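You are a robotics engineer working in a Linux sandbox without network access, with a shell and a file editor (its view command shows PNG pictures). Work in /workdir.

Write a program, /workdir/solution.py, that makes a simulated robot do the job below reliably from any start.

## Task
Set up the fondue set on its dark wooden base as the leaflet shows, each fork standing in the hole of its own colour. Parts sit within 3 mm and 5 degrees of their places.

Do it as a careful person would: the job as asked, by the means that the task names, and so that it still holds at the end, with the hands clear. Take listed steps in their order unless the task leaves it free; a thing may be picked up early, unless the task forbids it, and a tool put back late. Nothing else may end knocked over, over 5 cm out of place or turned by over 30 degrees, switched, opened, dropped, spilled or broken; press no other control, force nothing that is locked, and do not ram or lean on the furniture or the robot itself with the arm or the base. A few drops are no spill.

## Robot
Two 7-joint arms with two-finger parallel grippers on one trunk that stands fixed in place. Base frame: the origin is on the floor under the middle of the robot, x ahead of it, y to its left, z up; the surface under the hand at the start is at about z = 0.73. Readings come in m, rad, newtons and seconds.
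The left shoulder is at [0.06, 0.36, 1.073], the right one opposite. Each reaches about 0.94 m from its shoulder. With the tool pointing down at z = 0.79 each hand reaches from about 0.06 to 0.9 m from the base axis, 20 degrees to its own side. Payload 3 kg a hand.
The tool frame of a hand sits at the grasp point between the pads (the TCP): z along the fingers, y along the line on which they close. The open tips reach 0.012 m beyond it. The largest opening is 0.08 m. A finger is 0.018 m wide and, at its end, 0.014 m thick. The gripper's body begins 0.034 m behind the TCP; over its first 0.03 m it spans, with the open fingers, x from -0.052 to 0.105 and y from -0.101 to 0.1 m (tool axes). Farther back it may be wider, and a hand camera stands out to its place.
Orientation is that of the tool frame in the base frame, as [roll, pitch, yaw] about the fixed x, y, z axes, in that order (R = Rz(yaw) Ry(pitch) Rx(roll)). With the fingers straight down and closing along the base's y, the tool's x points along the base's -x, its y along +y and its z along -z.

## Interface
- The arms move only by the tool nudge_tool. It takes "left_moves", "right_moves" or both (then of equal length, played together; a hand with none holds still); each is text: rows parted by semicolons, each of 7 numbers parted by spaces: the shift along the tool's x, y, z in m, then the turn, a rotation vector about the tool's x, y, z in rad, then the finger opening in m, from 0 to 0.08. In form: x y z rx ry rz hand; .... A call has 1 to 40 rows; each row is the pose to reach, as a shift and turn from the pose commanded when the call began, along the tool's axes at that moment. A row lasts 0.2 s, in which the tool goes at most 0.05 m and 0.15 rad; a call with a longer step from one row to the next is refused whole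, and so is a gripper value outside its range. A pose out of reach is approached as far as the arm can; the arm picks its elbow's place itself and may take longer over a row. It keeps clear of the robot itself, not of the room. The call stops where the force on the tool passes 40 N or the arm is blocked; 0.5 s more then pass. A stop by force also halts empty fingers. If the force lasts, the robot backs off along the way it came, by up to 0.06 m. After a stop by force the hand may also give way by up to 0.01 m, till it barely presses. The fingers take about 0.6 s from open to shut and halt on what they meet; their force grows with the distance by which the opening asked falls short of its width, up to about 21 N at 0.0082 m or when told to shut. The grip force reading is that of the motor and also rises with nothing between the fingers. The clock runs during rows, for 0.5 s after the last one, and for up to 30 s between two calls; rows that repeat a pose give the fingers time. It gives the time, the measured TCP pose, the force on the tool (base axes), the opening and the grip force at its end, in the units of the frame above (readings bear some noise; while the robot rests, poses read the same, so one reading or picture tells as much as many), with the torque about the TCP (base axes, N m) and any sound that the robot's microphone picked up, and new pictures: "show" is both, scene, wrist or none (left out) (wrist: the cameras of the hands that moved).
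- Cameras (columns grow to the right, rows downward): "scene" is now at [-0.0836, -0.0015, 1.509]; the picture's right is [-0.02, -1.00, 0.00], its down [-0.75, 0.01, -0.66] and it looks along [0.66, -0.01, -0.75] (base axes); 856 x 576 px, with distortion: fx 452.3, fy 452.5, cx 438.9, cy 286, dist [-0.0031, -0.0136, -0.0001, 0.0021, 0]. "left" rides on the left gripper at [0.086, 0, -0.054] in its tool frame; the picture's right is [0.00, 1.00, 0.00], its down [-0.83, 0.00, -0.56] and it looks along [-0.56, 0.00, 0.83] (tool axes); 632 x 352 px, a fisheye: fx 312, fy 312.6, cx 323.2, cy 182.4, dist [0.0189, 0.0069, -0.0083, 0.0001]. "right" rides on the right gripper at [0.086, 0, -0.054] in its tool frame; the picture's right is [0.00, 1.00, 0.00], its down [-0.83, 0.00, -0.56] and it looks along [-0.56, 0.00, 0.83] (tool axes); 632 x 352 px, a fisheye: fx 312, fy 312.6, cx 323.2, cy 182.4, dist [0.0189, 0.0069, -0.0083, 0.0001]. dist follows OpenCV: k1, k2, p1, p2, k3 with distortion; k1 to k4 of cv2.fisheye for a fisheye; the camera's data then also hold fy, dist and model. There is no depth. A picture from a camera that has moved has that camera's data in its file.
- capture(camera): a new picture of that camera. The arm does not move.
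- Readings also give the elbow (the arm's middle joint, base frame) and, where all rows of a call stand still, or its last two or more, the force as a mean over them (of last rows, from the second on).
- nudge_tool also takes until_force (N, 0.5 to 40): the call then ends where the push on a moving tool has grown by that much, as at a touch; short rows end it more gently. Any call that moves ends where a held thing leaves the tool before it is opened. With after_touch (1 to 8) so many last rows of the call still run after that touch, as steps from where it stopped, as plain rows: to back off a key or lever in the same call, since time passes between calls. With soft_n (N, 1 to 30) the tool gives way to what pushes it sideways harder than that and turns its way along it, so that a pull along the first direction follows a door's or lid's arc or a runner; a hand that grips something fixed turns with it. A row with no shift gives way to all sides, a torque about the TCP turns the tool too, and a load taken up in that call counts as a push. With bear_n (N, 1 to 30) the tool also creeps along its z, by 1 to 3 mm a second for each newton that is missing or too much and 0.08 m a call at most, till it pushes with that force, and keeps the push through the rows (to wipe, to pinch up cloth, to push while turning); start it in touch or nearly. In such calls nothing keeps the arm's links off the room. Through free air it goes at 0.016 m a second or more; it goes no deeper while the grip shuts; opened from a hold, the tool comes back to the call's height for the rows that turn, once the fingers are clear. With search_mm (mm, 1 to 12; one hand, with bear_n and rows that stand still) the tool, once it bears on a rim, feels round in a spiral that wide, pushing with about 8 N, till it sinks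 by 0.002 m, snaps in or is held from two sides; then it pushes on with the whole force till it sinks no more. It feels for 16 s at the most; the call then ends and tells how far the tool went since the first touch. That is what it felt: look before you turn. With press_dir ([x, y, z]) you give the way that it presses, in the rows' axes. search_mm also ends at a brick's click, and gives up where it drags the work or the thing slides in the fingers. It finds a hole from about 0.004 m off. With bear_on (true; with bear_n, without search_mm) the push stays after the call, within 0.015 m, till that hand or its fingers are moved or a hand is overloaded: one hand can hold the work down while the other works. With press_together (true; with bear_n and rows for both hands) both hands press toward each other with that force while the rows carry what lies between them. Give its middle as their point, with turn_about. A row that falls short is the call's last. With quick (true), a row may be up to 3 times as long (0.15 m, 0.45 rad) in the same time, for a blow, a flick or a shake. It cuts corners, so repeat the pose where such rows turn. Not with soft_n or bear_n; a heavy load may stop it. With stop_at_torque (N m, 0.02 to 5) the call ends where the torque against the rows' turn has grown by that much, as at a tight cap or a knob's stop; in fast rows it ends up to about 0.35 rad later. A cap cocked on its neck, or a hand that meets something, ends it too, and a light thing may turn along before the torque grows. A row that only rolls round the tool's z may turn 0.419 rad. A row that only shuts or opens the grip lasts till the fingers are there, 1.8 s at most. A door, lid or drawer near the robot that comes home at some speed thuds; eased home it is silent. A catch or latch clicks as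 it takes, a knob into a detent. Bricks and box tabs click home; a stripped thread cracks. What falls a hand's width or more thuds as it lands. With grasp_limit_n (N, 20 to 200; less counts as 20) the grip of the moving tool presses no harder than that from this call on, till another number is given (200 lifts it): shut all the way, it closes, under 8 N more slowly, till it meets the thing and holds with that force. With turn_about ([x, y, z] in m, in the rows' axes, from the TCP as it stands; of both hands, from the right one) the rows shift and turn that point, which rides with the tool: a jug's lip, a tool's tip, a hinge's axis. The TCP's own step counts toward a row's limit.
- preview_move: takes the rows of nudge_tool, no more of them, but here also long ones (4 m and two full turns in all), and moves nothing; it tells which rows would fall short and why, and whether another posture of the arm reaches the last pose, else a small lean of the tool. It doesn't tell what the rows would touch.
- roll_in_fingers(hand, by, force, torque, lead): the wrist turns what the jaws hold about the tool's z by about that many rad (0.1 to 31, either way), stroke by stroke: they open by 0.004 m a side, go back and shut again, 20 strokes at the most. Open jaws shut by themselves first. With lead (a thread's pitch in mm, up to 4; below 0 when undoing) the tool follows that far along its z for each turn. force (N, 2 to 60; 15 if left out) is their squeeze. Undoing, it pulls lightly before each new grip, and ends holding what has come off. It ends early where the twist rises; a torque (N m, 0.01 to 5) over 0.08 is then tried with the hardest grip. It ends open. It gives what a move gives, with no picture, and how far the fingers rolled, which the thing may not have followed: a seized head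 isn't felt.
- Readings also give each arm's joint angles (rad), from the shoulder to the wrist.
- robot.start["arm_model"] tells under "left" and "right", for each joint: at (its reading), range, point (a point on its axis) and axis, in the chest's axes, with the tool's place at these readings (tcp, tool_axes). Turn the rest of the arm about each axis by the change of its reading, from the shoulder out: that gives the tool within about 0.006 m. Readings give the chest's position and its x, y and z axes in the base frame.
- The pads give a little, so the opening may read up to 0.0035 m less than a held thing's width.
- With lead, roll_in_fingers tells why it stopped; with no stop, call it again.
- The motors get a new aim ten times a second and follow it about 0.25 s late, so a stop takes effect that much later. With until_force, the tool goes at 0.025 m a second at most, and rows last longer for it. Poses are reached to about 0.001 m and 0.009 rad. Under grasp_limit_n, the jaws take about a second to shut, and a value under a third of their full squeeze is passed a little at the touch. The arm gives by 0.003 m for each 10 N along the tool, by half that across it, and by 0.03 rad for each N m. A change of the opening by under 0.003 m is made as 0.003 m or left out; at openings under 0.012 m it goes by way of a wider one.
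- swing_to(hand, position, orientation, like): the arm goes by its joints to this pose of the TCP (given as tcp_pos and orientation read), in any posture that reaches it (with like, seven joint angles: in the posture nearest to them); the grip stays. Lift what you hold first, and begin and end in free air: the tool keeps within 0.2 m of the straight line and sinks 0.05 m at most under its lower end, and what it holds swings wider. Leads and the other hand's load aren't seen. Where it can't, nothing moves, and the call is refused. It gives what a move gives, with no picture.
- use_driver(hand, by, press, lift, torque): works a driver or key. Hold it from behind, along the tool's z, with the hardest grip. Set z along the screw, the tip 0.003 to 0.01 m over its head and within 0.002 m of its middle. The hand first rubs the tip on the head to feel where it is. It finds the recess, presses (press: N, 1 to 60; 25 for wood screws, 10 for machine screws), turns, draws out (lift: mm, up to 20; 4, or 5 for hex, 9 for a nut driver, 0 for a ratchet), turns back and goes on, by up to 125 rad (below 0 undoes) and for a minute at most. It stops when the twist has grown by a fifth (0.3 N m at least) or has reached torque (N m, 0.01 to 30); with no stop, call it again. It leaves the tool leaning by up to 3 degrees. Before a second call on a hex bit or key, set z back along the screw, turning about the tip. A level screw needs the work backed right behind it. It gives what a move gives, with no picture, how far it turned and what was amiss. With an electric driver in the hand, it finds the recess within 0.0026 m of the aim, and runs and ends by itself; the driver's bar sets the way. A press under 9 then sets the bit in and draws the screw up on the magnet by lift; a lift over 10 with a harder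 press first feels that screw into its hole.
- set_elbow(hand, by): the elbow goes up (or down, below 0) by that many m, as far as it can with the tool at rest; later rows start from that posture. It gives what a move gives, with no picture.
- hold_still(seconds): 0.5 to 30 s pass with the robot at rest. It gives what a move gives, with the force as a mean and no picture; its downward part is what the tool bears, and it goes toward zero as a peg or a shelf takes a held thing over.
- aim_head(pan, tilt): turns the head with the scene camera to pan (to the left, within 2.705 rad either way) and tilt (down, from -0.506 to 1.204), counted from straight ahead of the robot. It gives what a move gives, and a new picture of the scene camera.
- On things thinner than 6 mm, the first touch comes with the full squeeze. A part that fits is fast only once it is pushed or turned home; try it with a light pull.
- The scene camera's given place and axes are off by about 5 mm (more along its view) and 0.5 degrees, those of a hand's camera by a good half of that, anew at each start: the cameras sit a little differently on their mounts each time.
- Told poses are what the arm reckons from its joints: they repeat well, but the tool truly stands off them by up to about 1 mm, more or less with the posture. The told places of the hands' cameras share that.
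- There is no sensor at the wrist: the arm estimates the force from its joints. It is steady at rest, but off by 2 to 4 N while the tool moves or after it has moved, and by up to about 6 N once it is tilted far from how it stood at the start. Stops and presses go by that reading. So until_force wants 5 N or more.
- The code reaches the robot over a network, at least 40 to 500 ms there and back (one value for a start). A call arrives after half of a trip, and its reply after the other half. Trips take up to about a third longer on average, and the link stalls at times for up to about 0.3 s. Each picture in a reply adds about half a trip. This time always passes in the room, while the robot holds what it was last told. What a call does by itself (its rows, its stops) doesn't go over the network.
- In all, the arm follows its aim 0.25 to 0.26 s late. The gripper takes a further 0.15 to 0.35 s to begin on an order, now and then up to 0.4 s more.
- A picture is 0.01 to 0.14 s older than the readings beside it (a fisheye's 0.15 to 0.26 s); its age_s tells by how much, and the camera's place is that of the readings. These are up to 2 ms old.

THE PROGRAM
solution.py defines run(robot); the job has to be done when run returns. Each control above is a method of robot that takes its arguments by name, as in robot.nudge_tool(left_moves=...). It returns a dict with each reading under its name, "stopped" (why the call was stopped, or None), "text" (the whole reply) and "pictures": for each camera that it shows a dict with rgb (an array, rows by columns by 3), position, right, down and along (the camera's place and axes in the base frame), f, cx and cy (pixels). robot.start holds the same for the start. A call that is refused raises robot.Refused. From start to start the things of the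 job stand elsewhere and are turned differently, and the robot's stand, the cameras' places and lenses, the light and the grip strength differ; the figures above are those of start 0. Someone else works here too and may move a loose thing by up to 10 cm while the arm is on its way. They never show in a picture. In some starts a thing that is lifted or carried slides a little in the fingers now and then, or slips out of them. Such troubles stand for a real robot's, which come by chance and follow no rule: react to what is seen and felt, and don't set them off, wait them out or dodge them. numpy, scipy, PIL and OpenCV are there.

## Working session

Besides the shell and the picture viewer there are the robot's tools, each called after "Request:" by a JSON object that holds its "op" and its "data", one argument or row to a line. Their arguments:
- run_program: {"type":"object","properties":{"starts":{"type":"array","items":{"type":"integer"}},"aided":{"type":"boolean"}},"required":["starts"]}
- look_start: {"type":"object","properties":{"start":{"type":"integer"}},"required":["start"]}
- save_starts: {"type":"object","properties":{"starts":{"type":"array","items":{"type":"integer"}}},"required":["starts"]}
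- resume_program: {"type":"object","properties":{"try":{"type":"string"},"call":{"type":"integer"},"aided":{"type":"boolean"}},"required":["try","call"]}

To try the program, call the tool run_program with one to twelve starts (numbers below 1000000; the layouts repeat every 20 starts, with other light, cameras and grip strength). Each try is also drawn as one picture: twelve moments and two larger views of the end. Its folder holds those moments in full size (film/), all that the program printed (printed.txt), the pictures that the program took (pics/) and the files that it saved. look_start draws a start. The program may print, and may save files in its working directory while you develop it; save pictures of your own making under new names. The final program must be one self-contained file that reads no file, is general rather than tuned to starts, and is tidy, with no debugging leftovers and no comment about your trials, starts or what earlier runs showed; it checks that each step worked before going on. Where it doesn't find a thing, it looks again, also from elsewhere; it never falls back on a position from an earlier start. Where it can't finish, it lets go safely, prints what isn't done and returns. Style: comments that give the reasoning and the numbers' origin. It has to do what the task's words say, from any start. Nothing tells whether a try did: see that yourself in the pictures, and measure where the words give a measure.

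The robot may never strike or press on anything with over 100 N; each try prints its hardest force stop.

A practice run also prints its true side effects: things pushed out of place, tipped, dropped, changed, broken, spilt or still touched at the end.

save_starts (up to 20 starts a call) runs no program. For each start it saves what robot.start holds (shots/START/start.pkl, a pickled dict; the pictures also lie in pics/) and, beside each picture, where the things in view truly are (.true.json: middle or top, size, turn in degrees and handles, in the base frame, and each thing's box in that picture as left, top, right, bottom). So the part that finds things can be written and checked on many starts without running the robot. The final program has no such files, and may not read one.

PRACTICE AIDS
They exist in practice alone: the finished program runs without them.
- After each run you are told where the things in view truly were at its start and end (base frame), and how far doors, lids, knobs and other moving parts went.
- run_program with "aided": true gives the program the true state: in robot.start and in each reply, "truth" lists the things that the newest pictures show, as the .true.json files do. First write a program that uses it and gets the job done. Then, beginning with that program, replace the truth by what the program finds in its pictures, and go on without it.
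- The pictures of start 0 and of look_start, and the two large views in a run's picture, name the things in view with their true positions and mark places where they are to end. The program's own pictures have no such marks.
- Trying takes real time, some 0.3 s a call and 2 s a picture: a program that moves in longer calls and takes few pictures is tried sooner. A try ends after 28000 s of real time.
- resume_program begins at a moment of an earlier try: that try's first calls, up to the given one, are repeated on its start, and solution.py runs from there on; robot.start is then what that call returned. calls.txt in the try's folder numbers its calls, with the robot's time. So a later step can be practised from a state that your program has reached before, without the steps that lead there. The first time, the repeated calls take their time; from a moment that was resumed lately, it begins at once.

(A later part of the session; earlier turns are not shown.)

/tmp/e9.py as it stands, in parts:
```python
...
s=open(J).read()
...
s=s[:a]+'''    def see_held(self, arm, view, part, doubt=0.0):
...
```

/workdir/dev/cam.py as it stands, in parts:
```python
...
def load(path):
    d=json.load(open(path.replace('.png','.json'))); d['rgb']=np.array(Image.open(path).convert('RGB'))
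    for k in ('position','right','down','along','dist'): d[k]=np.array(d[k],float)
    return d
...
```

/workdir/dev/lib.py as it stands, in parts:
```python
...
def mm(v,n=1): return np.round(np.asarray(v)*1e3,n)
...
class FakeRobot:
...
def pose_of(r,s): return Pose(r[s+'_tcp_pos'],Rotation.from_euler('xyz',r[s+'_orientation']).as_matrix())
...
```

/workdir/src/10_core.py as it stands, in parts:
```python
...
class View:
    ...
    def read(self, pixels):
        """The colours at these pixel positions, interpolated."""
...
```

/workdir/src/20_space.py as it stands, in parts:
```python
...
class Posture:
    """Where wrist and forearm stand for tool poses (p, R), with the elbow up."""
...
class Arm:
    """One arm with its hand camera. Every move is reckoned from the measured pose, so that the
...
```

```bash
cd /workdir; cat > dev/brief.sh <<'EOF'
#!/bin/bash
# brief.sh RUN FROM TO: decisions only
awk -v a=$2 -v b=$3 '/^   #[0-9]+/{n=substr($1,2)+0} n>=a && n<=b {if ($0 ~ /^   #/) {if ($0 ~ /TOUCH|reach/) print} else print "#" n, $0}' /workdir/runs/$1/log.txt | grep -v "fit.* base sup\|REVIEW\|^#[0-9]* *$" | sed "s/'until_force': /uf/; s/'show': 'wrist'/pic/; s/  */ /g; s/ d \[[^]]*\]//; s/ best .* marks/ marks/; s/ merit [-0-9.]*//; s/ clock:.*//; s/vs truth//; s/fork //" | cut -c1-${4:-150}
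EOF
chmod +x dev/brief.sh; dev/brief.sh 019_start115 301 419 | grep -v "find False\|SEEK\|CARRY" | awk 'NR<=110'
```

```text
#302 fit[191] sup 0.77 view 0.76 p [ 618.1 -243.5 744.7] tilt 89.5 yaw -0.3 loose marks 0.53/32 |  [ 0.7 11.5 0.5] tilt 90.0 yaw 0.0
#302 fit[192] sup 0.78 view 0.76 p [ 618.1 -241. 744. ] tilt 89.9 yaw -0.2 loose marks 0.56/32 |  [ 0.7 14. -0.9] tilt 90.0 yaw 0.0
#302 => off [-160.8 109.2 -101.8] tilt 90.0 yaw -90.1 misfit 73.13
#302 plan right score 0.51 lean 15 HANDOVER grip [ 5. 9. 55.] target [-44. 208. 296.]
#305 fit[193] sup 0.93 view 0.96 p [ 616.8 -257.9 743.9] tilt 91.9 yaw 0.0 loose marks 0.90/28 |  [-0.2 -2.9 -4.3] tilt 90.0 yaw 0.0
#305 fit[194] sup 0.93 view 0.96 p [ 616.8 -258. 743.7] tilt 91.9 yaw 0.0 loose marks 0.90/28 |  [-0.2 -2.9 -4.4] tilt 90.0 yaw 0.0
#305 plan right score 0.23 lean 17 HANDOVER grip [ 0. 10. 10.] target [-44. 208. 296.]
#307 fit[195] sup 0.97 view 0.77 p [ 616.6 -258.5 744.8] tilt 92.4 yaw 0.0 loose marks 0.90/10 |  [-0.4 -3.4 -4.2] tilt 90.0 yaw 0.0
#307 fit[196] sup 0.97 view 0.77 p [ 616.6 -258.5 744.7] tilt 92.3 yaw 0.0 loose marks 0.90/10 |  [-0.4 -3.5 -4.3] tilt 90.0 yaw 0.0
#307 plan right score 0.65 lean 13 HANDOVER grip [ 0. 10. 10.] target [-44. 208. 296.]
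#309 fit[197] sup 0.83 view 0.79 p [ 617.2 -254.1 742.9] tilt 89.3 yaw -0.1 loose marks 0.46/12 |  [-0. 0.9 -0.9] tilt 90.0 yaw 0.0
#309 fit[198] sup 0.84 view 0.79 p [ 617.2 -254.1 742.9] tilt 89.3 yaw -0.1 loose marks 0.46/12 |  [-0. 0.9 -0.8] tilt 90.0 yaw 0.0
#309 plan right score 0.54 lean 1 HANDOVER grip [ 0. 8. 110.] target [-44. 208. 296.]
#311 fit[199] sup 0.89 view 0.75 p [ 617.2 -254.2 745.1] tilt 89.9 yaw -0.2 loose marks 0.84/32 |  [-0.1 0.8 0.2] tilt 90.0 yaw 0.0
#311 fit[200] sup 0.86 view 0.75 p [ 617.2 -254.4 744.8] tilt 90.0 yaw -0.2 loose marks 0.90/32 |  [-0.1 0.6 -0.2] tilt 90.0 yaw 0.0
#311 plan right score 0.75 lean 15 HANDOVER grip [ 0. 10. 55.] target [-44. 208. 296.]
#313 fit[201] sup 0.98 view 1.00 p [ 616.7 -257.7 743.8] tilt 91.3 yaw 0.2 loose marks 1.00/32 |  [-0. -2.7 -3.4] tilt 90.0 yaw 0.0
#313 fit[202] sup 0.98 view 1.00 p [ 616.7 -257.7 743.7] tilt 91.2 yaw 0.2 loose marks 1.00/32 |  [-0. -2.7 -3.4] tilt 90.0 yaw 0.0
#313 plan right score 0.26 lean 16 HANDOVER grip [ 0. 10. 10.] target [-44. 208. 296.]
#314 fit[203] sup 0.95 view 0.77 p [ 616.9 -258.5 744.5] tilt 92.2 yaw -0.3 loose marks 0.75/10 |  [-0.7 -3.4 -4.2] tilt 90.0 yaw 0.0
#314 fit[204] sup 0.95 view 0.77 p [ 616.9 -258.6 744.2] tilt 92.1 yaw -0.3 loose marks 0.75/10 |  [-0.7 -3.5 -4.3] tilt 90.0 yaw 0.0
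#314 plan right score 0.50 lean 13 HANDOVER grip [-0. 10. 10.] target [-44. 208. 296.]
#316 fit[205] sup 0.86 view 0.79 p [ 617.4 -254. 742.6] tilt 89.2 yaw -0.0 loose marks 0.47/12 |  [ 0.4 1. -1. ] tilt 90.0 yaw 0.0
#316 fit[206] sup 0.86 view 0.79 p [ 617.4 -254. 742.6] tilt 89.3 yaw -0.0 loose marks 0.47/12 |  [ 0.4 1. -1.2] tilt 90.0 yaw 0.0
#316 plan right score 0.43 lean 1 HANDOVER grip [ 0. 8. 110.] target [-44. 208. 296.]
#318 fit[207] sup 0.97 view 0.75 p [ 617.4 -254.7 744.8] tilt 89.8 yaw -0.3 loose marks 0.99/32 |  [-0.2 0.3 0.1] tilt 90.0 yaw 0.0
#318 fit[208] sup 0.97 view 0.75 p [ 617.4 -254.5 745.2] tilt 89.8 yaw -0.3 loose marks 0.99/32 |  [-0.2 0.5 0.5] tilt 90.0 yaw 0.0
#318 fork: the is not where it seemed to be
#318 plan right score 0.92 lean 15 HANDOVER grip [-0. 10. 55.] target [-44. 208. 296.]
#320 fit[209] sup 0.95 view 1.00 p [ 616.6 -256.6 743.9] tilt 90.8 yaw 0.2 loose marks 1.00/32 |  [-0.1 -1.6 -2.5] tilt 90.0 yaw 0.0
#320 fit[210] sup 0.95 view 1.00 p [ 616.6 -256.6 743.7] tilt 90.7 yaw 0.2 loose marks 1.00/32 |  [-0.1 -1.6 -2.5] tilt 90.0 yaw 0.0
#320 plan right score 0.32 lean 16 HANDOVER grip [ 0. 10. 10.] target [-44. 208. 296.]
#321 fit[211] sup 0.95 view 0.77 p [ 616.8 -258.4 744.7] tilt 92.3 yaw -0.2 loose marks 0.83/10 |  [-0.6 -3.3 -4.3] tilt 90.0 yaw 0.0
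#321 fit[212] sup 0.95 view 0.77 p [ 616.8 -258.5 744.4] tilt 92.2 yaw -0.2 loose marks 0.82/10 |  [-0.6 -3.4 -4.4] tilt 90.0 yaw 0.0
#321 plan right score 0.56 lean 13 HANDOVER grip [ 5. 9. 10.] target [-44. 208. 296.]
#323 fit[213] sup 0.84 view 0.79 p [ 617.2 -254.5 742.8] tilt 89.3 yaw -0.1 loose marks 0.49/12 |  [ 0.1 0.5 -1. ] tilt 90.0 yaw 0.0
#323 fit[214] sup 0.84 view 0.79 p [ 617.2 -254.5 742.8] tilt 89.2 yaw -0.1 loose marks 0.49/12 |  [ 0.1 0.5 -0.9] tilt 90.0 yaw 0.0
#323 plan right score 0.54 lean 1 HANDOVER grip [ 0. 8. 110.] target [-44. 208. 296.]
#325 fit[215] sup 0.90 view 0.75 p [ 617.3 -254.2 745.1] tilt 89.9 yaw -0.4 loose marks 0.95/32 |  [-0.4 0.8 0.3] tilt 90.0 yaw 0.0
#325 fit[216] sup 0.88 view 0.75 p [ 617.3 -254.3 745. ] tilt 89.9 yaw -0.4 loose marks 0.95/32 |  [-0.4 0.7 0.1] tilt 90.0 yaw 0.0
#325 plan right score 0.83 lean 15 HANDOVER grip [ 0. 10. 55.] target [-44. 208. 296.]
#327 fit[217] sup 0.87 view 0.98 p [ 616.4 -257.1 743.4] tilt 90.9 yaw 0.2 loose marks 0.83/32 |  [-0.2 -2.1 -3.2] tilt 90.0 yaw 0.0
#327 fit[218] sup 0.86 view 1.00 p [ 616.3 -257.1 743.7] tilt 91.1 yaw 0.4 loose marks 0.82/32 |  [-0.1 -2.1 -3.1] tilt 90.0 yaw 0.0
#327 plan right score 0.27 lean 16 HANDOVER grip [ 0. 10. 10.] target [-44. 208. 296.]
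#328 fit[219] sup 0.86 view 0.76 p [ 617. -257. 744.4] tilt 90.8 yaw -0.3 loose marks 0.51/9 |  [-0.5 -2. -1.9] tilt 90.0 yaw 0.0
#328 fit[220] sup 0.86 view 0.76 p [ 617. -257. 744.4] tilt 90.8 yaw -0.3 loose marks 0.51/9 |  [-0.5 -2. -1.9] tilt 90.0 yaw 0.0
#328 plan right score 0.55 lean 16 HANDOVER grip [ 0. 10. 10.] target [-44. 208. 296.]
#328 GRASP right score 0.55 lean 16 HANDOVER grip [ 0. 10. 10.] target [-44. 208. 296.]
 #329 t1584 R rows 20 {uf8} -> p [ 617.9 -266.4 753.1] F [-0.6 -0.8 -1.8] w 17.8 TOUCH e132/-33 
#332 fit[221] sup 0.29 view 0.24 p [ 616.3 -258.3 809.1] tilt 90.9 yaw -0.4 kept tcp [ 0.8 10. 9. ] marks 0.00/0 NOSHOW |  [-1.3 -2.3 -2.3] tilt 90.0 
#332 HAND_OVER 
#335 fit[222] sup 0.88 view 0.27 p [ 519.1 -94.2 1034.3] tilt 75.2 yaw 179.4 held tcp [ 0.3 10.8 9. ] marks 0.00/0 |  [ 1. 2.6 -1.9] tilt 74.0 yaw -83
#336 fit[223] sup 0.45 view 1.00 p [ 522.4 -95.5 1038.2] tilt 74.9 yaw 178.9 loose marks 0.39/8 NOSHOW |  [5.5 1.1 2.5] tilt 74.0 yaw -82.0
#337 fit[224] sup 0.79 view 0.84 p [ 520.7 -94.5 1033.9] tilt 74.3 yaw -179.0 loose marks 0.67/12 NOSHOW |  [-0.9 1.9 -0.8] tilt 74.0 yaw -82.0
#338 fit[225] sup 0.73 view 1.00 p [ 519.2 -93.1 1034.7] tilt 73.9 yaw -180.0 loose marks 0.64/32 |  [-0.3 3.1 0.6] tilt 74.0 yaw -82.0
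#338 GRASP left score 0.65 lean 59 grip [ -0. -0. 175.] target [227. 152. 0.]
#343 fit[226] sup 0.82 view 0.96 p [ 519. -92.2 1099.8] tilt 74.3 yaw -90.1 held tcp [ 1. -0.2 174.4] marks 0.71/28 |  [ 0.5 3.2 -0. ] tilt 74.0 yaw -
#343 INSERT fork
#345 fit[227] sup 0.90 view 0.96 p [576.2 174.8 804.3] tilt 0.3 yaw -90.2 kept tcp [ 1. -0.2 174.4] marks 0.79/28 |  [0.2 1.3 3.3] tilt 1.0 yaw -90.0
#346 fit[229] sup 0.85 view 0.96 p [574.5 178. 782.6] tilt 0.3 yaw -90.1 kept tcp [ 1. -0.2 174.4] marks 0.86/28 |  [-0.4 1.5 2.6] tilt 1.0 yaw -90.0
#347 fit[231] sup 0.77 view 0.96 p [574.6 178.1 776.6] tilt 0.3 yaw -90.2 kept tcp [ 1. -0.2 174.4] marks 0.82/28 |  [-0.3 1.6 2.6] tilt 0.0 yaw -90.0
 #348 t1649 L rows 31 {uf6} -> p [574.7 177.1 915.8] F [-1. -0.2 0.7] w 2.5 TOUCH e24/0 
#351 fit[233] sup 0.77 view 0.73 p [574.7 177.8 738.5] tilt 0.1 yaw -90.0 marks 0.92/36 |  [-1.2 0.8 -0.5] tilt 0.0 yaw -90.0
#351 => off [353.9 151.6 -10. ] tilt 0.1 yaw 180.0 misfit 128.4
#351 plan right score 0.67 lean 0 grip [ 0. 0. 175.] target [-127. 0. 10.]
#354 fit[234] sup 0.93 view 0.75 p [574.7 175.9 738.4] tilt 0.5 yaw -90.0 marks 1.00/44 |  [-0.5 -1.2 -0.6] tilt 0.0 yaw -90.0
#354 plan right score 0.33 lean 0 grip [ 0. 0. 175.] target [-127. 0. 10.]
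#354 GRASP right score 0.33 lean 0 grip [ 0. 0. 175.] target [-127. 0. 10.]
#357 fit[235] sup 0.96 view 1.00 p [576.8 176.2 803.7] tilt 0.3 yaw -90.0 held tcp [ -0. 0.5 175.6] marks 1.00/52 |  [ 0.5 -1.1 -0.3] tilt 0.0 yaw -90
#357 INSERT fork
 #359 t1686 R rows 27 {pic} -> p [530.4 -20.8 983.8] F [-0.9 -0.2 -2.1] w 0.0 TOUCH e55/-5
#361 fit[236] sup 0.14 view 1.00 p [513.2 -17.5 738.9] tilt 0.1 yaw 90.0 loose marks 0.10/32 NOSHOW |  [-63.7 29.6 83.9] tilt 85.0 yaw -122.0
#361 find True 12s
#361 fit[237] sup 0.86 view 1.00 p [496.4 4.7 744.3] tilt 85.1 yaw 57.2 FOUND marks 1.00/32 |  [ 0.7 -0.6 0.6] tilt 85.0 yaw -122.0
#361 fork: stopped in row 15 (right hand): the held thing left the tool; the commanded pose is now the measured one
#361 plan left score 0.65 lean 16 HANDOVER grip [ 2. 8. 75.] target [143. 206. 296.]
#363 fit[238] sup 0.86 view 0.80 p [494.1 8. 744.9] tilt 85.3 yaw 57.1 loose marks 0.89/30 |  [-1.8 2.4 0.7] tilt 85.0 yaw -122.0
#363 fit[239] sup 0.90 view 0.79 p [493.7 8.4 745.3] tilt 85.3 yaw 57.0 loose marks 0.90/30 |  [-2.2 2.8 1.3] tilt 85.0 yaw -122.0
#363 plan left score 0.67 lean 18 HANDOVER grip [ 3. 10. 55.] target [143. 206. 296.]
#364 fit[240] sup 0.84 view 0.84 p [497.1 5.8 743.5] tilt 87.0 yaw 57.0 loose marks 0.88/17 |  [ 1.4 0.1 -3.5] tilt 85.0 yaw -122.0
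#364 fit[241] sup 0.82 view 0.83 p [497.1 5.8 743.6] tilt 87.1 yaw 57.1 loose marks 0.87/16 |  [ 1.4 0.2 -3.5] tilt 85.0 yaw -122.0
#364 plan left score 0.33 lean 14 HANDOVER grip [ 1. 10. 55.] target [143. 206. 296.]
#364 GRASP left score 0.33 lean 14 HANDOVER grip [ 1. 10. 55.] target [143. 206. 296.]
 #365 t1730 L rows 26 {uf8} -> p [543.5 -23.7 755.4] F [-0.3 0.1 0.6] w 17.6 TOUCH e30/-1 
#368 fit[242] sup 0.64 view 0.45 p [496.8 6.3 810.4] tilt 88.6 yaw 56.6 held tcp [ 1. 9.9 55.6] marks 0.00/0 |  [ 1.9 0.2 -4.2] tilt 85.0 yaw -122.0
#368 HAND_OVER 
#369 fit[243] sup 0.65 view 0.45 p [ 519.7 94.4 1035. ] tilt 75.0 yaw 7.7 kept tcp [ 1. 9.9 55.6] marks 0.00/0 NOSHOW |  [ 1.2 -1.3 -3.9] tilt 71.0 ya
#370 fit[244] sup 0.70 view 0.89 p [ 517.6 94.6 1034.7] tilt 73.7 yaw 10.1 loose marks 0.79/14 |  [ 4.5 -0.3 -2. ] tilt 71.0 yaw -176.0
#371 fit[245] sup 0.44 view 0.91 p [ 518.8 94.7 1034.1] tilt 72.7 yaw 7.4 loose marks 0.66/32 NOSHOW |  [-0.4 0. -0.1] tilt 71.0 yaw -176.0
#371 GRASP right score 1.00 lean 53 grip [ -0. 0. 175.] target [-127. 0. 10.]
 #372 t1754 R rows 18 {uf8} -> p [ 531.7 -101.8 1092.6] F [-0.1 -0.7 -3.8] w 18.0 TOUCH e357/-213 
 #376 t1769 L rows 12 {uf6} -> p [543.6 -20.2 756.2] F [-1.4 0.1 0. ] w 9.7 TOUCH e20/0 
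#378 fit[246] sup 0.75 view 1.00 p [495.2 8.8 743. ] tilt 86.0 yaw 57.3 loose marks 0.87/32 |  [ 0.7 0.6 -2.1] tilt 85.0 yaw -122.0
#378 fit[247] sup 0.76 view 1.00 p [495.2 8.9 743.4] tilt 86.2 yaw 57.3 loose marks 0.86/32 |  [ 0.7 0.6 -2.2] tilt 85.0 yaw -122.0
#378 fork: the fingers met something on the way to the fork
#378 plan left score 0.33 lean 13 HANDOVER grip [ 6. 8. 55.] target [143. 206. 296.]
#379 fit[248] sup 0.76 view 1.00 p [495. 8.7 743.5] tilt 86.0 yaw 57.4 loose marks 0.88/32 |  [ 0.6 0.6 -1.8] tilt 85.0 yaw -122.0
#379 fit[249] sup 0.76 view 1.00 p [495.2 8.6 743.5] tilt 86.2 yaw 57.4 loose marks 0.88/32 |  [ 0.7 0.5 -2.1] tilt 85.0 yaw -122.0
#379 plan left score 0.33 lean 13 HANDOVER grip [ 6. 8. 55.] target [143. 206. 296.]
#379 GRASP left score 0.33 lean 13 HANDOVER grip [ 6. 8. 55.] target [143. 206. 296.]
 #380 t1783 L rows 19 {uf8} -> p [541.8 -19.9 755.3] F [-1. 1. 1.4] w 17.8 TOUCH e17/0 
#383 fit[250] sup 0.72 view 0.46 p [495. 9.6 810.9] tilt 87.5 yaw 87.0 held tcp [ 5.1 6.8 55.5] marks 0.00/0 |  [ 0.3 0.9 -1.9] tilt 85.0 yaw -122.0
#383 HAND_OVER 
#384 fit[251] sup 0.75 view 0.46 p [ 519.1 93.7 1035.7] tilt 75.4 yaw 38.1 kept tcp [ 5.1 6.8 55.5] marks 0.00/0 NOSHOW |  [ 0.6 -0.1 -1.9] tilt 72.0 
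#385 fit[252] sup 0.62 view 0.93 p [ 520.8 93.3 1033.7] tilt 74.5 yaw 37.5 loose marks 0.59/8 NOSHOW |  [ 1.1 0.8 -1.5] tilt 72.0 yaw -176.0
#386 fit[253] sup 0.57 view 0.90 p [ 518.9 93.3 1032.5] tilt 73.4 yaw 38.3 loose marks 0.41/32 |  [ 1. 1.4 -0.7] tilt 72.0 yaw -176.0
#386 GRASP right score 1.00 lean 53 grip [ 0. 0. 175.] target [-127. 0. 10.]
#391 fit[254] sup 0.89 view 1.00 p [ 518.4 92.5 1097.7] tilt 73.9 yaw 158.3 held tcp [ 0. -2.2 174.5] marks 0.95/32 |  [-0.8 0.3 -1.5] tilt 73.0 yaw -
#391 INSERT fork
#394 fit[255] sup 0.73 view 1.00 p [ 724.6 -178.1 812.7] tilt 1.0 yaw -179.9 held tcp [ -0. 0.1 174.5] marks 0.97/32 |  [ 0.3 0.4 -1.3] tilt 2.0 yaw -
```

```bash
cd /workdir; cat > /tmp/el.py <<'EOF'
exec(open('/workdir/dev/lib.py').read())
def light(run):
    out=[]
    for n in sorted(glob.glob(f'/workdir/runs/{run}/calls_*.pkl')):
        f=open(n,'rb')
        while True:
            try: c=pickle.load(f); c[2]['pictures']={}; out.append(c)
            except EOFError: break
    return out
if __name__=='__main__':
  C=light(sys.argv[1]); A={s:Arm(FakeRobot(C[0][2]),s) for s in('left','right')}
  if len(sys.argv)>3: print({s:np.round(C[0][2]['arm_model'][s]['range'],2).tolist() for s in A})
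  for n in eval(sys.argv[2]):
    name,k,r=C[n]; s=k.get('hand') or ('left' if 'left_moves' in k else 'right'); p=pose_of(r,s); P=Posture(A[s],p.p,p.R); d=np.array(r[s+'_elbow'])-P.elbow
    print(n,name[:5],s[0],mm(p.p,0),'ax',np.round(p.axis,1),'q',np.round(r[s+'_joint angles'],1),'roll %.1f'%P.roll,'d',mm(d,0))
EOF
python /tmp/el.py 019_start115 "[285,286,290,291,292,293,294,295,298,299,300,329,370,371,372,385,386,387]" r
```

```text
{'left': [[-2.86, 2.86], [-1.73, 1.73], [-2.86, 2.86], [0.1, 3.04], [-2.86, 2.86], [-0.58, 3.12], [-3.65, 2.08]], 'right': [[-2.86, 2.86], [-1.73, 1.73], [-2.86, 2.86], [0.1, 3.04], [-2.86, 2.86], [-0.58, 3.12], [-3.65, 2.08]]}
285 nudge r [590. -70. 985.] ax [-0. -0. -1.] q [-1.8 -0.4  2.2  1.9  0.4  1.   0.3] roll 0.5 d [-37.  71. -13.]
286 nudge r [ 630. -102.  986.] ax [-0.  0. -1.] q [-2.  -0.5  2.3  1.9  0.4  1.   0.2] roll 0.4 d [-33.  78. -14.]
290 nudge r [ 647. -268.  821.] ax [-0.  0. -1.] q [-2.1 -0.8  2.3  2.   0.9  0.8  0.9] roll 1.5 d [-31. 148. -46.]
291 set_e r [ 647. -268.  821.] ax [-0.  0. -1.] q [-2.5 -0.6  2.6  2.   0.5  0.6  1.2] roll 1.5 d [-14.  77. -12.]
292 nudge r [ 565. -239.  937.] ax [ 0.  0. -1.] q [-2.2 -0.1  2.4  2.3  0.2  0.7 -0.7] roll -0.6 d [-7. 29. -2.]
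293 nudge r [ 626. -233.  897.] ax [-0.  0. -1.] q [-2.3 -0.4  2.5  2.1  0.4  0.8 -1.6] roll -1.4 d [-16.  73. -10.]
294 nudge r [ 649. -266.  825.] ax [ 0. -0. -1.] q [-2.3 -0.7  2.5  2.   0.6  0.7 -2.1] roll -1.6 d [-22. 109. -23.]
295 nudge r [ 648. -266.  751.] ax [ 0. -0. -1.] q [-2.3 -0.9  2.5  1.9  0.8  0.6 -2.2] roll -1.6 d [-34. 133. -36.]
298 set_e r [ 648. -265.  816.] ax [ 0. -0. -1.] q [-2.5 -0.6  2.6  2.   0.5  0.6 -2. ] roll -1.6 d [-16.  81. -12.]
299 nudge r [ 618. -442.  769.] ax [-0. -0. -1.] q [-2.5 -0.8  2.4  2.1  1.   0.7 -2.3] roll -1.7 d [  8. 159. -47.]
300 nudge r [ 618. -442.  751.] ax [-0. -0. -1.] q [-2.4 -0.9  2.3  2.   1.1  0.7 -2.4] roll -1.7 d [  6. 171. -55.]
329 nudge r [ 618. -266.  753.] ax [-0.   0.3 -1. ] q [-2.3 -0.8  2.4  2.   1.2  0.8  0.8] roll 1.1 d [-27. 125. -34.]
370 nudge r [ 521. -108. 1123.] ax [ 0.1  0.5 -0.9] q [-1.3  1.   1.9  2.3 -0.8  1.  -0.6] roll -1.6 d [ 147. -226. -142.]
371 nudge r [ 531. -106. 1129.] ax [-0.2  0.8 -0.6] q [-1.2  1.3  1.8  2.2 -0.4  1.  -0.5] roll -1.5 d [ 124. -257. -209.]
372 nudge r [ 532. -102. 1093.] ax [-0.2  0.8 -0.6] q [-1.2  1.3  1.7  2.2 -0.5  0.9 -0.6] roll -1.6 d [ 114. -263. -213.]
385 nudge r [ 519. -108. 1123.] ax [ 0.1  0.5 -0.9] q [-1.3  1.   1.9  2.3 -0.8  0.9 -0.7] roll -1.6 d [ 146. -225. -142.]
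386 nudge r [ 520. -108. 1124.] ax [-0.1  0.8 -0.6] q [-1.2  1.3  1.8  2.3 -0.5  0.9 -0.5] roll -1.5 d [ 129. -265. -211.]
387 nudge r [ 521.  -74. 1083.] ax [-0.2  0.8 -0.6] q [-1.1  1.2  1.7  2.3 -0.5  0.8 -0.5] roll -1.6 d [ 130. -257. -206.]
```

```bash
cd /workdir; dev/brief.sh 019_start115 394 419 140 | grep -v "find False\|SEEK\|CARRY\|kept" | head -24;  echo ....; dev/brief.sh 019_start115 427 513 140 | grep -v "SEEK\|CARRY" | grep -v "NOSHOW" | head -50
```

```text
#394 fit[255] sup 0.73 view 1.00 p [ 724.6 -178.1 812.7] tilt 1.0 yaw -179.9 held tcp [ -0. 0.1 174.5] marks 0.97/32 |  [ 0.3 0.4 -1.3] tilt
 #397 t1846 R rows 32 {uf6} -> p [ 727.3 -176.8 922.6] F [0.2 0. 0.4] w 2.9 TOUCH e142/-52 
#400 fit[262] sup 0.81 view 0.70 p [ 728.6 -176.2 749. ] tilt 0.5 yaw 179.9 marks 0.91/32 |  [-0.3 1. 0. ] tilt 0.0 yaw -89.0
#400 => off [ 0.4 -0.1 -0. ] tilt 0.6 yaw 90.0 misfit 18.0
#400 plan right score 1.00 lean 1 grip [ -0. -0. 175.] target [-127. -0. 10.]
#402 fit[264] sup 0.72 view 0.70 p [ 728. -178. 749.1] tilt 0.2 yaw 179.7 marks 0.63/32 |  [ 0.1 -0.8 0.1] tilt 0.0 yaw -89.0
#402 plan right score 1.00 lean 0 grip [ 0. 0. 175.] target [-127. 0. 10.]
#402 GRASP right score 1.00 lean 0 grip [ 0. 0. 175.] target [-127. 0. 10.]
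#405 fit[265] sup 0.89 view 1.00 p [ 723.5 -177.3 791.2] tilt 0.8 yaw -146.0 held tcp [ -1.2 0.9 197.5] marks 0.97/32 |  [-2.2 -0.4 6.1] til
#405 INSERT fork
 #412 t1886 R rows 33 {uf6} -> p [ 730.5 -177.8 986.8] F [-0.9 0.4 -0.9] w 6.8 TOUCH e85/-18 
#413 fit[276] sup 0.89 view 1.00 p [ 731.4 -177.5 814.9] tilt 1.2 yaw -146.0 held tcp [ -1.3 0.9 202.4] marks 1.00/32 |  [ 0.4 -1. 0.8] tilt
 #416 t1901 R rows 32 {uf6} -> p [ 732.4 -176.1 952.1] F [-0.9 0.8 -1. ] w 6.8 TOUCH e98/-24 
#419 fit[283] sup 0.69 view 0.70 p [ 727.6 -178.3 749.4] tilt 0.2 yaw -145.9 marks 0.61/32 |  [ 0.6 -1. 0.4] tilt 0.0 yaw -90.0
#419 fork: the has slid too far in the fingers to be carried
#419 GAVE UP the did not get to its place
#419 plan left score 0.67 lean 22 grip [ 0. 0. 175.] target [-127. 50. 10.]
....
#427 PRACTICE DROP
#429 find True 13s
#429 fit[287] sup 0.60 view 1.00 p [446.8 289.1 730.5] tilt 0.0 yaw 90.0 FOUND marks 1.00/14 |  [ 12.8 -46.9 91.5] tilt 90.0 yaw -163.0
#429 fork: practice drop
#429 plan right score 1.00 lean 0 grip [ 0. 0. 175.] target [-127. 50. 10.]
#432 find True 11s
#432 fit[289] sup 0.93 view 1.00 p [462. 243. 735.8] tilt 90.3 yaw -164.0 FOUND marks 1.00/32 |  [ 1.2 0.3 -0.8] tilt 90.0 yaw -163.0
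#432 plan right score 0.35 lean 15 HANDOVER grip [ 0. 10. 110.] target [-44. 208. 295.]
#433 fit[290] sup 0.70 view 0.69 p [461.4 242. 736. ] tilt 90.1 yaw -163.2 loose marks 0.85/32 |  [-0.6 -1.1 -0.1] tilt 90.0 yaw -163.0
#433 fit[291] sup 0.70 view 0.69 p [461.4 242. 736.1] tilt 90.1 yaw -163.3 loose marks 0.85/32 |  [-0.5 -1.1 -0. ] tilt 90.0 yaw -163.0
#433 plan right score 0.61 lean 15 HANDOVER grip [ 0. 10. 110.] target [-44. 208. 295.]
#433 GRASP right score 0.61 lean 15 HANDOVER grip [ 0. 10. 110.] target [-44. 208. 295.]
 #434 t1988 R rows 20 {uf8} -> p [429.7 349. 744.1] F [-0.2 0.5 -1.3] w 17.8 TOUCH e68/-25 
#437 fit[292] sup 0.80 view 0.66 p [461.6 240.6 803.3] tilt 91.6 yaw -163.6 held tcp [ -0.1 9.8 111.6] marks 0.88/23 |  [ 0.6 -2.6 0.6] tilt
#437 HAND_OVER 
#442 fit[296] sup 0.71 view 0.76 p [ 519.9 -93.3 1030.6] tilt 71.9 yaw 179.5 loose marks 0.92/26 |  [-0.1 -2.1 1.8] tilt 73.0 yaw -141.0
#443 GRASP left score 0.28 lean 56 grip [ -0. 0. 175.] target [-127. 50. 10.]
#448 fit[298] sup 0.74 view 1.00 p [ 518. -91.7 1094.8] tilt 71.5 yaw 8.0 held tcp [ -0.2 0. 174.3] marks 0.81/32 |  [ 1.1 -1.7 -0.5] tilt 7
#448 INSERT fork
 #450 t2040 L rows 24 {pic} -> p [ 544.9 32.1 1126.4] F [-0.7 0.5 0.2] w 0.0 TOUCH e29/-2
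#452 find False 8s
#452 fork: stopped in row 4 (left hand): the held thing left the tool; the commanded pose is now the measured one
#453 find True 6s
#453 fit[300] sup 0.77 view 1.00 p [492. -35.7 762.7] tilt 90.1 yaw 63.7 FOUND marks 0.84/32 |  [-1. 2.4 9.4] tilt 84.0 yaw -114.0
#456 fit[301] sup 0.78 view 0.82 p [493.7 -35. 740.4] tilt 82.9 yaw 61.8 loose marks 0.66/32 |  [-0.9 1.8 -0.6] tilt 84.0 yaw -114.0
#456 find False 8s
#458 find False 11s
#460 find False 8s
#461 find False 9s
#463 find False 9s
#466 find False 8s
#470 find False 8s
#473 find False 11s
#477 find False 9s
#480 find False 11s
#481 find False 11s
#485 find False 8s
#487 find False 4s
#490 find False 10s
#493 find False 11s
#494 find False 8s
#495 find False 10s
#495 fork: the was not found
#499 find True 7s
#499 fit[303] sup 0.59 view 1.00 p [490.6 -50.1 762.4] tilt 90.0 yaw 67.9 FOUND marks 0.92/32 |  [ 0.5 -5.5 9.3] tilt 84.0 yaw -114.0
#500 fit[304] sup 0.75 view 0.81 p [492.9 -36.7 741.6] tilt 83.2 yaw 62.8 loose marks 0.60/32 |  [-1.1 0.8 0.1] tilt 84.0 yaw -114.0
#500 fit[305] sup 0.56 view 1.00 p [503.3 -64.3 761.3] tilt 89.6 yaw 71.5 loose marks 0.75/32 |  [ 15.3 -14. 9. ] tilt 84.0 yaw -114.0
#500 plan right score 0.33 lean 15 HANDOVER grip [ 0. 10. 55.] target [-44. 208. 295.]
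#501 fit[306] sup 0.70 view 0.91 p [489.2 -38.9 753. ] tilt 87.9 yaw 64.6 loose marks 0.57/32 |  [-3.4 0.2 3.5] tilt 84.0 yaw -114.0
#501 fit[307] sup 0.55 view 0.91 p [480.3 -38.9 778.3] tilt 95.1 yaw 65.6 loose marks 0.58/32 |  [-11.7 2.1 16.6] tilt 84.0 yaw -114.0
```

```bash
cd /workdir; ls; ls runs | tail; wc -l src/*; cat dev/opts.py; nproc; free -g
```

```text
__pycache__
dev
pics
runs
shots
solution.py
src
src_ctx5
src_ctx6
src_ctx8
start0
tools_truth.py
015_start0
016_start1
016_start19
016_start4
017_start19
018_start106
018_start110
018_start112
019_start115
019_start116
   472 src/10_core.py
   288 src/20_space.py
   399 src/30_kit.py
   306 src/40_table.py
   192 src/50_moves.py
   503 src/60_job.py
  2160 total
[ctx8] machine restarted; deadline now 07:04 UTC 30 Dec
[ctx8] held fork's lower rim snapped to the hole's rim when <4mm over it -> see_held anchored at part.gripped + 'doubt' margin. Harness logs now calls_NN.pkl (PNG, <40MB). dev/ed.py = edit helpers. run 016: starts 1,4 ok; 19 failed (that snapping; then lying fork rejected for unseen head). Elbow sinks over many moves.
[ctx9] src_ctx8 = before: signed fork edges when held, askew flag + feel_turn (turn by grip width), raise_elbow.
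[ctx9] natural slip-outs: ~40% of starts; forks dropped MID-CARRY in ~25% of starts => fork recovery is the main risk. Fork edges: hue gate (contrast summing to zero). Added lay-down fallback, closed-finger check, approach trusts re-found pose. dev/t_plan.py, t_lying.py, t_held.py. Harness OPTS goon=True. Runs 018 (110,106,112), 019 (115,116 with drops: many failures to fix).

OPTS=dict(goon=True,drop=dict(fork=[0.75,0.25,0.55,0.15,0.45,0.8]))
2
               total        used        free      shared  buff/cache   available
Mem:               3           0           3           0           0           3
Swap:              0           0           0
```

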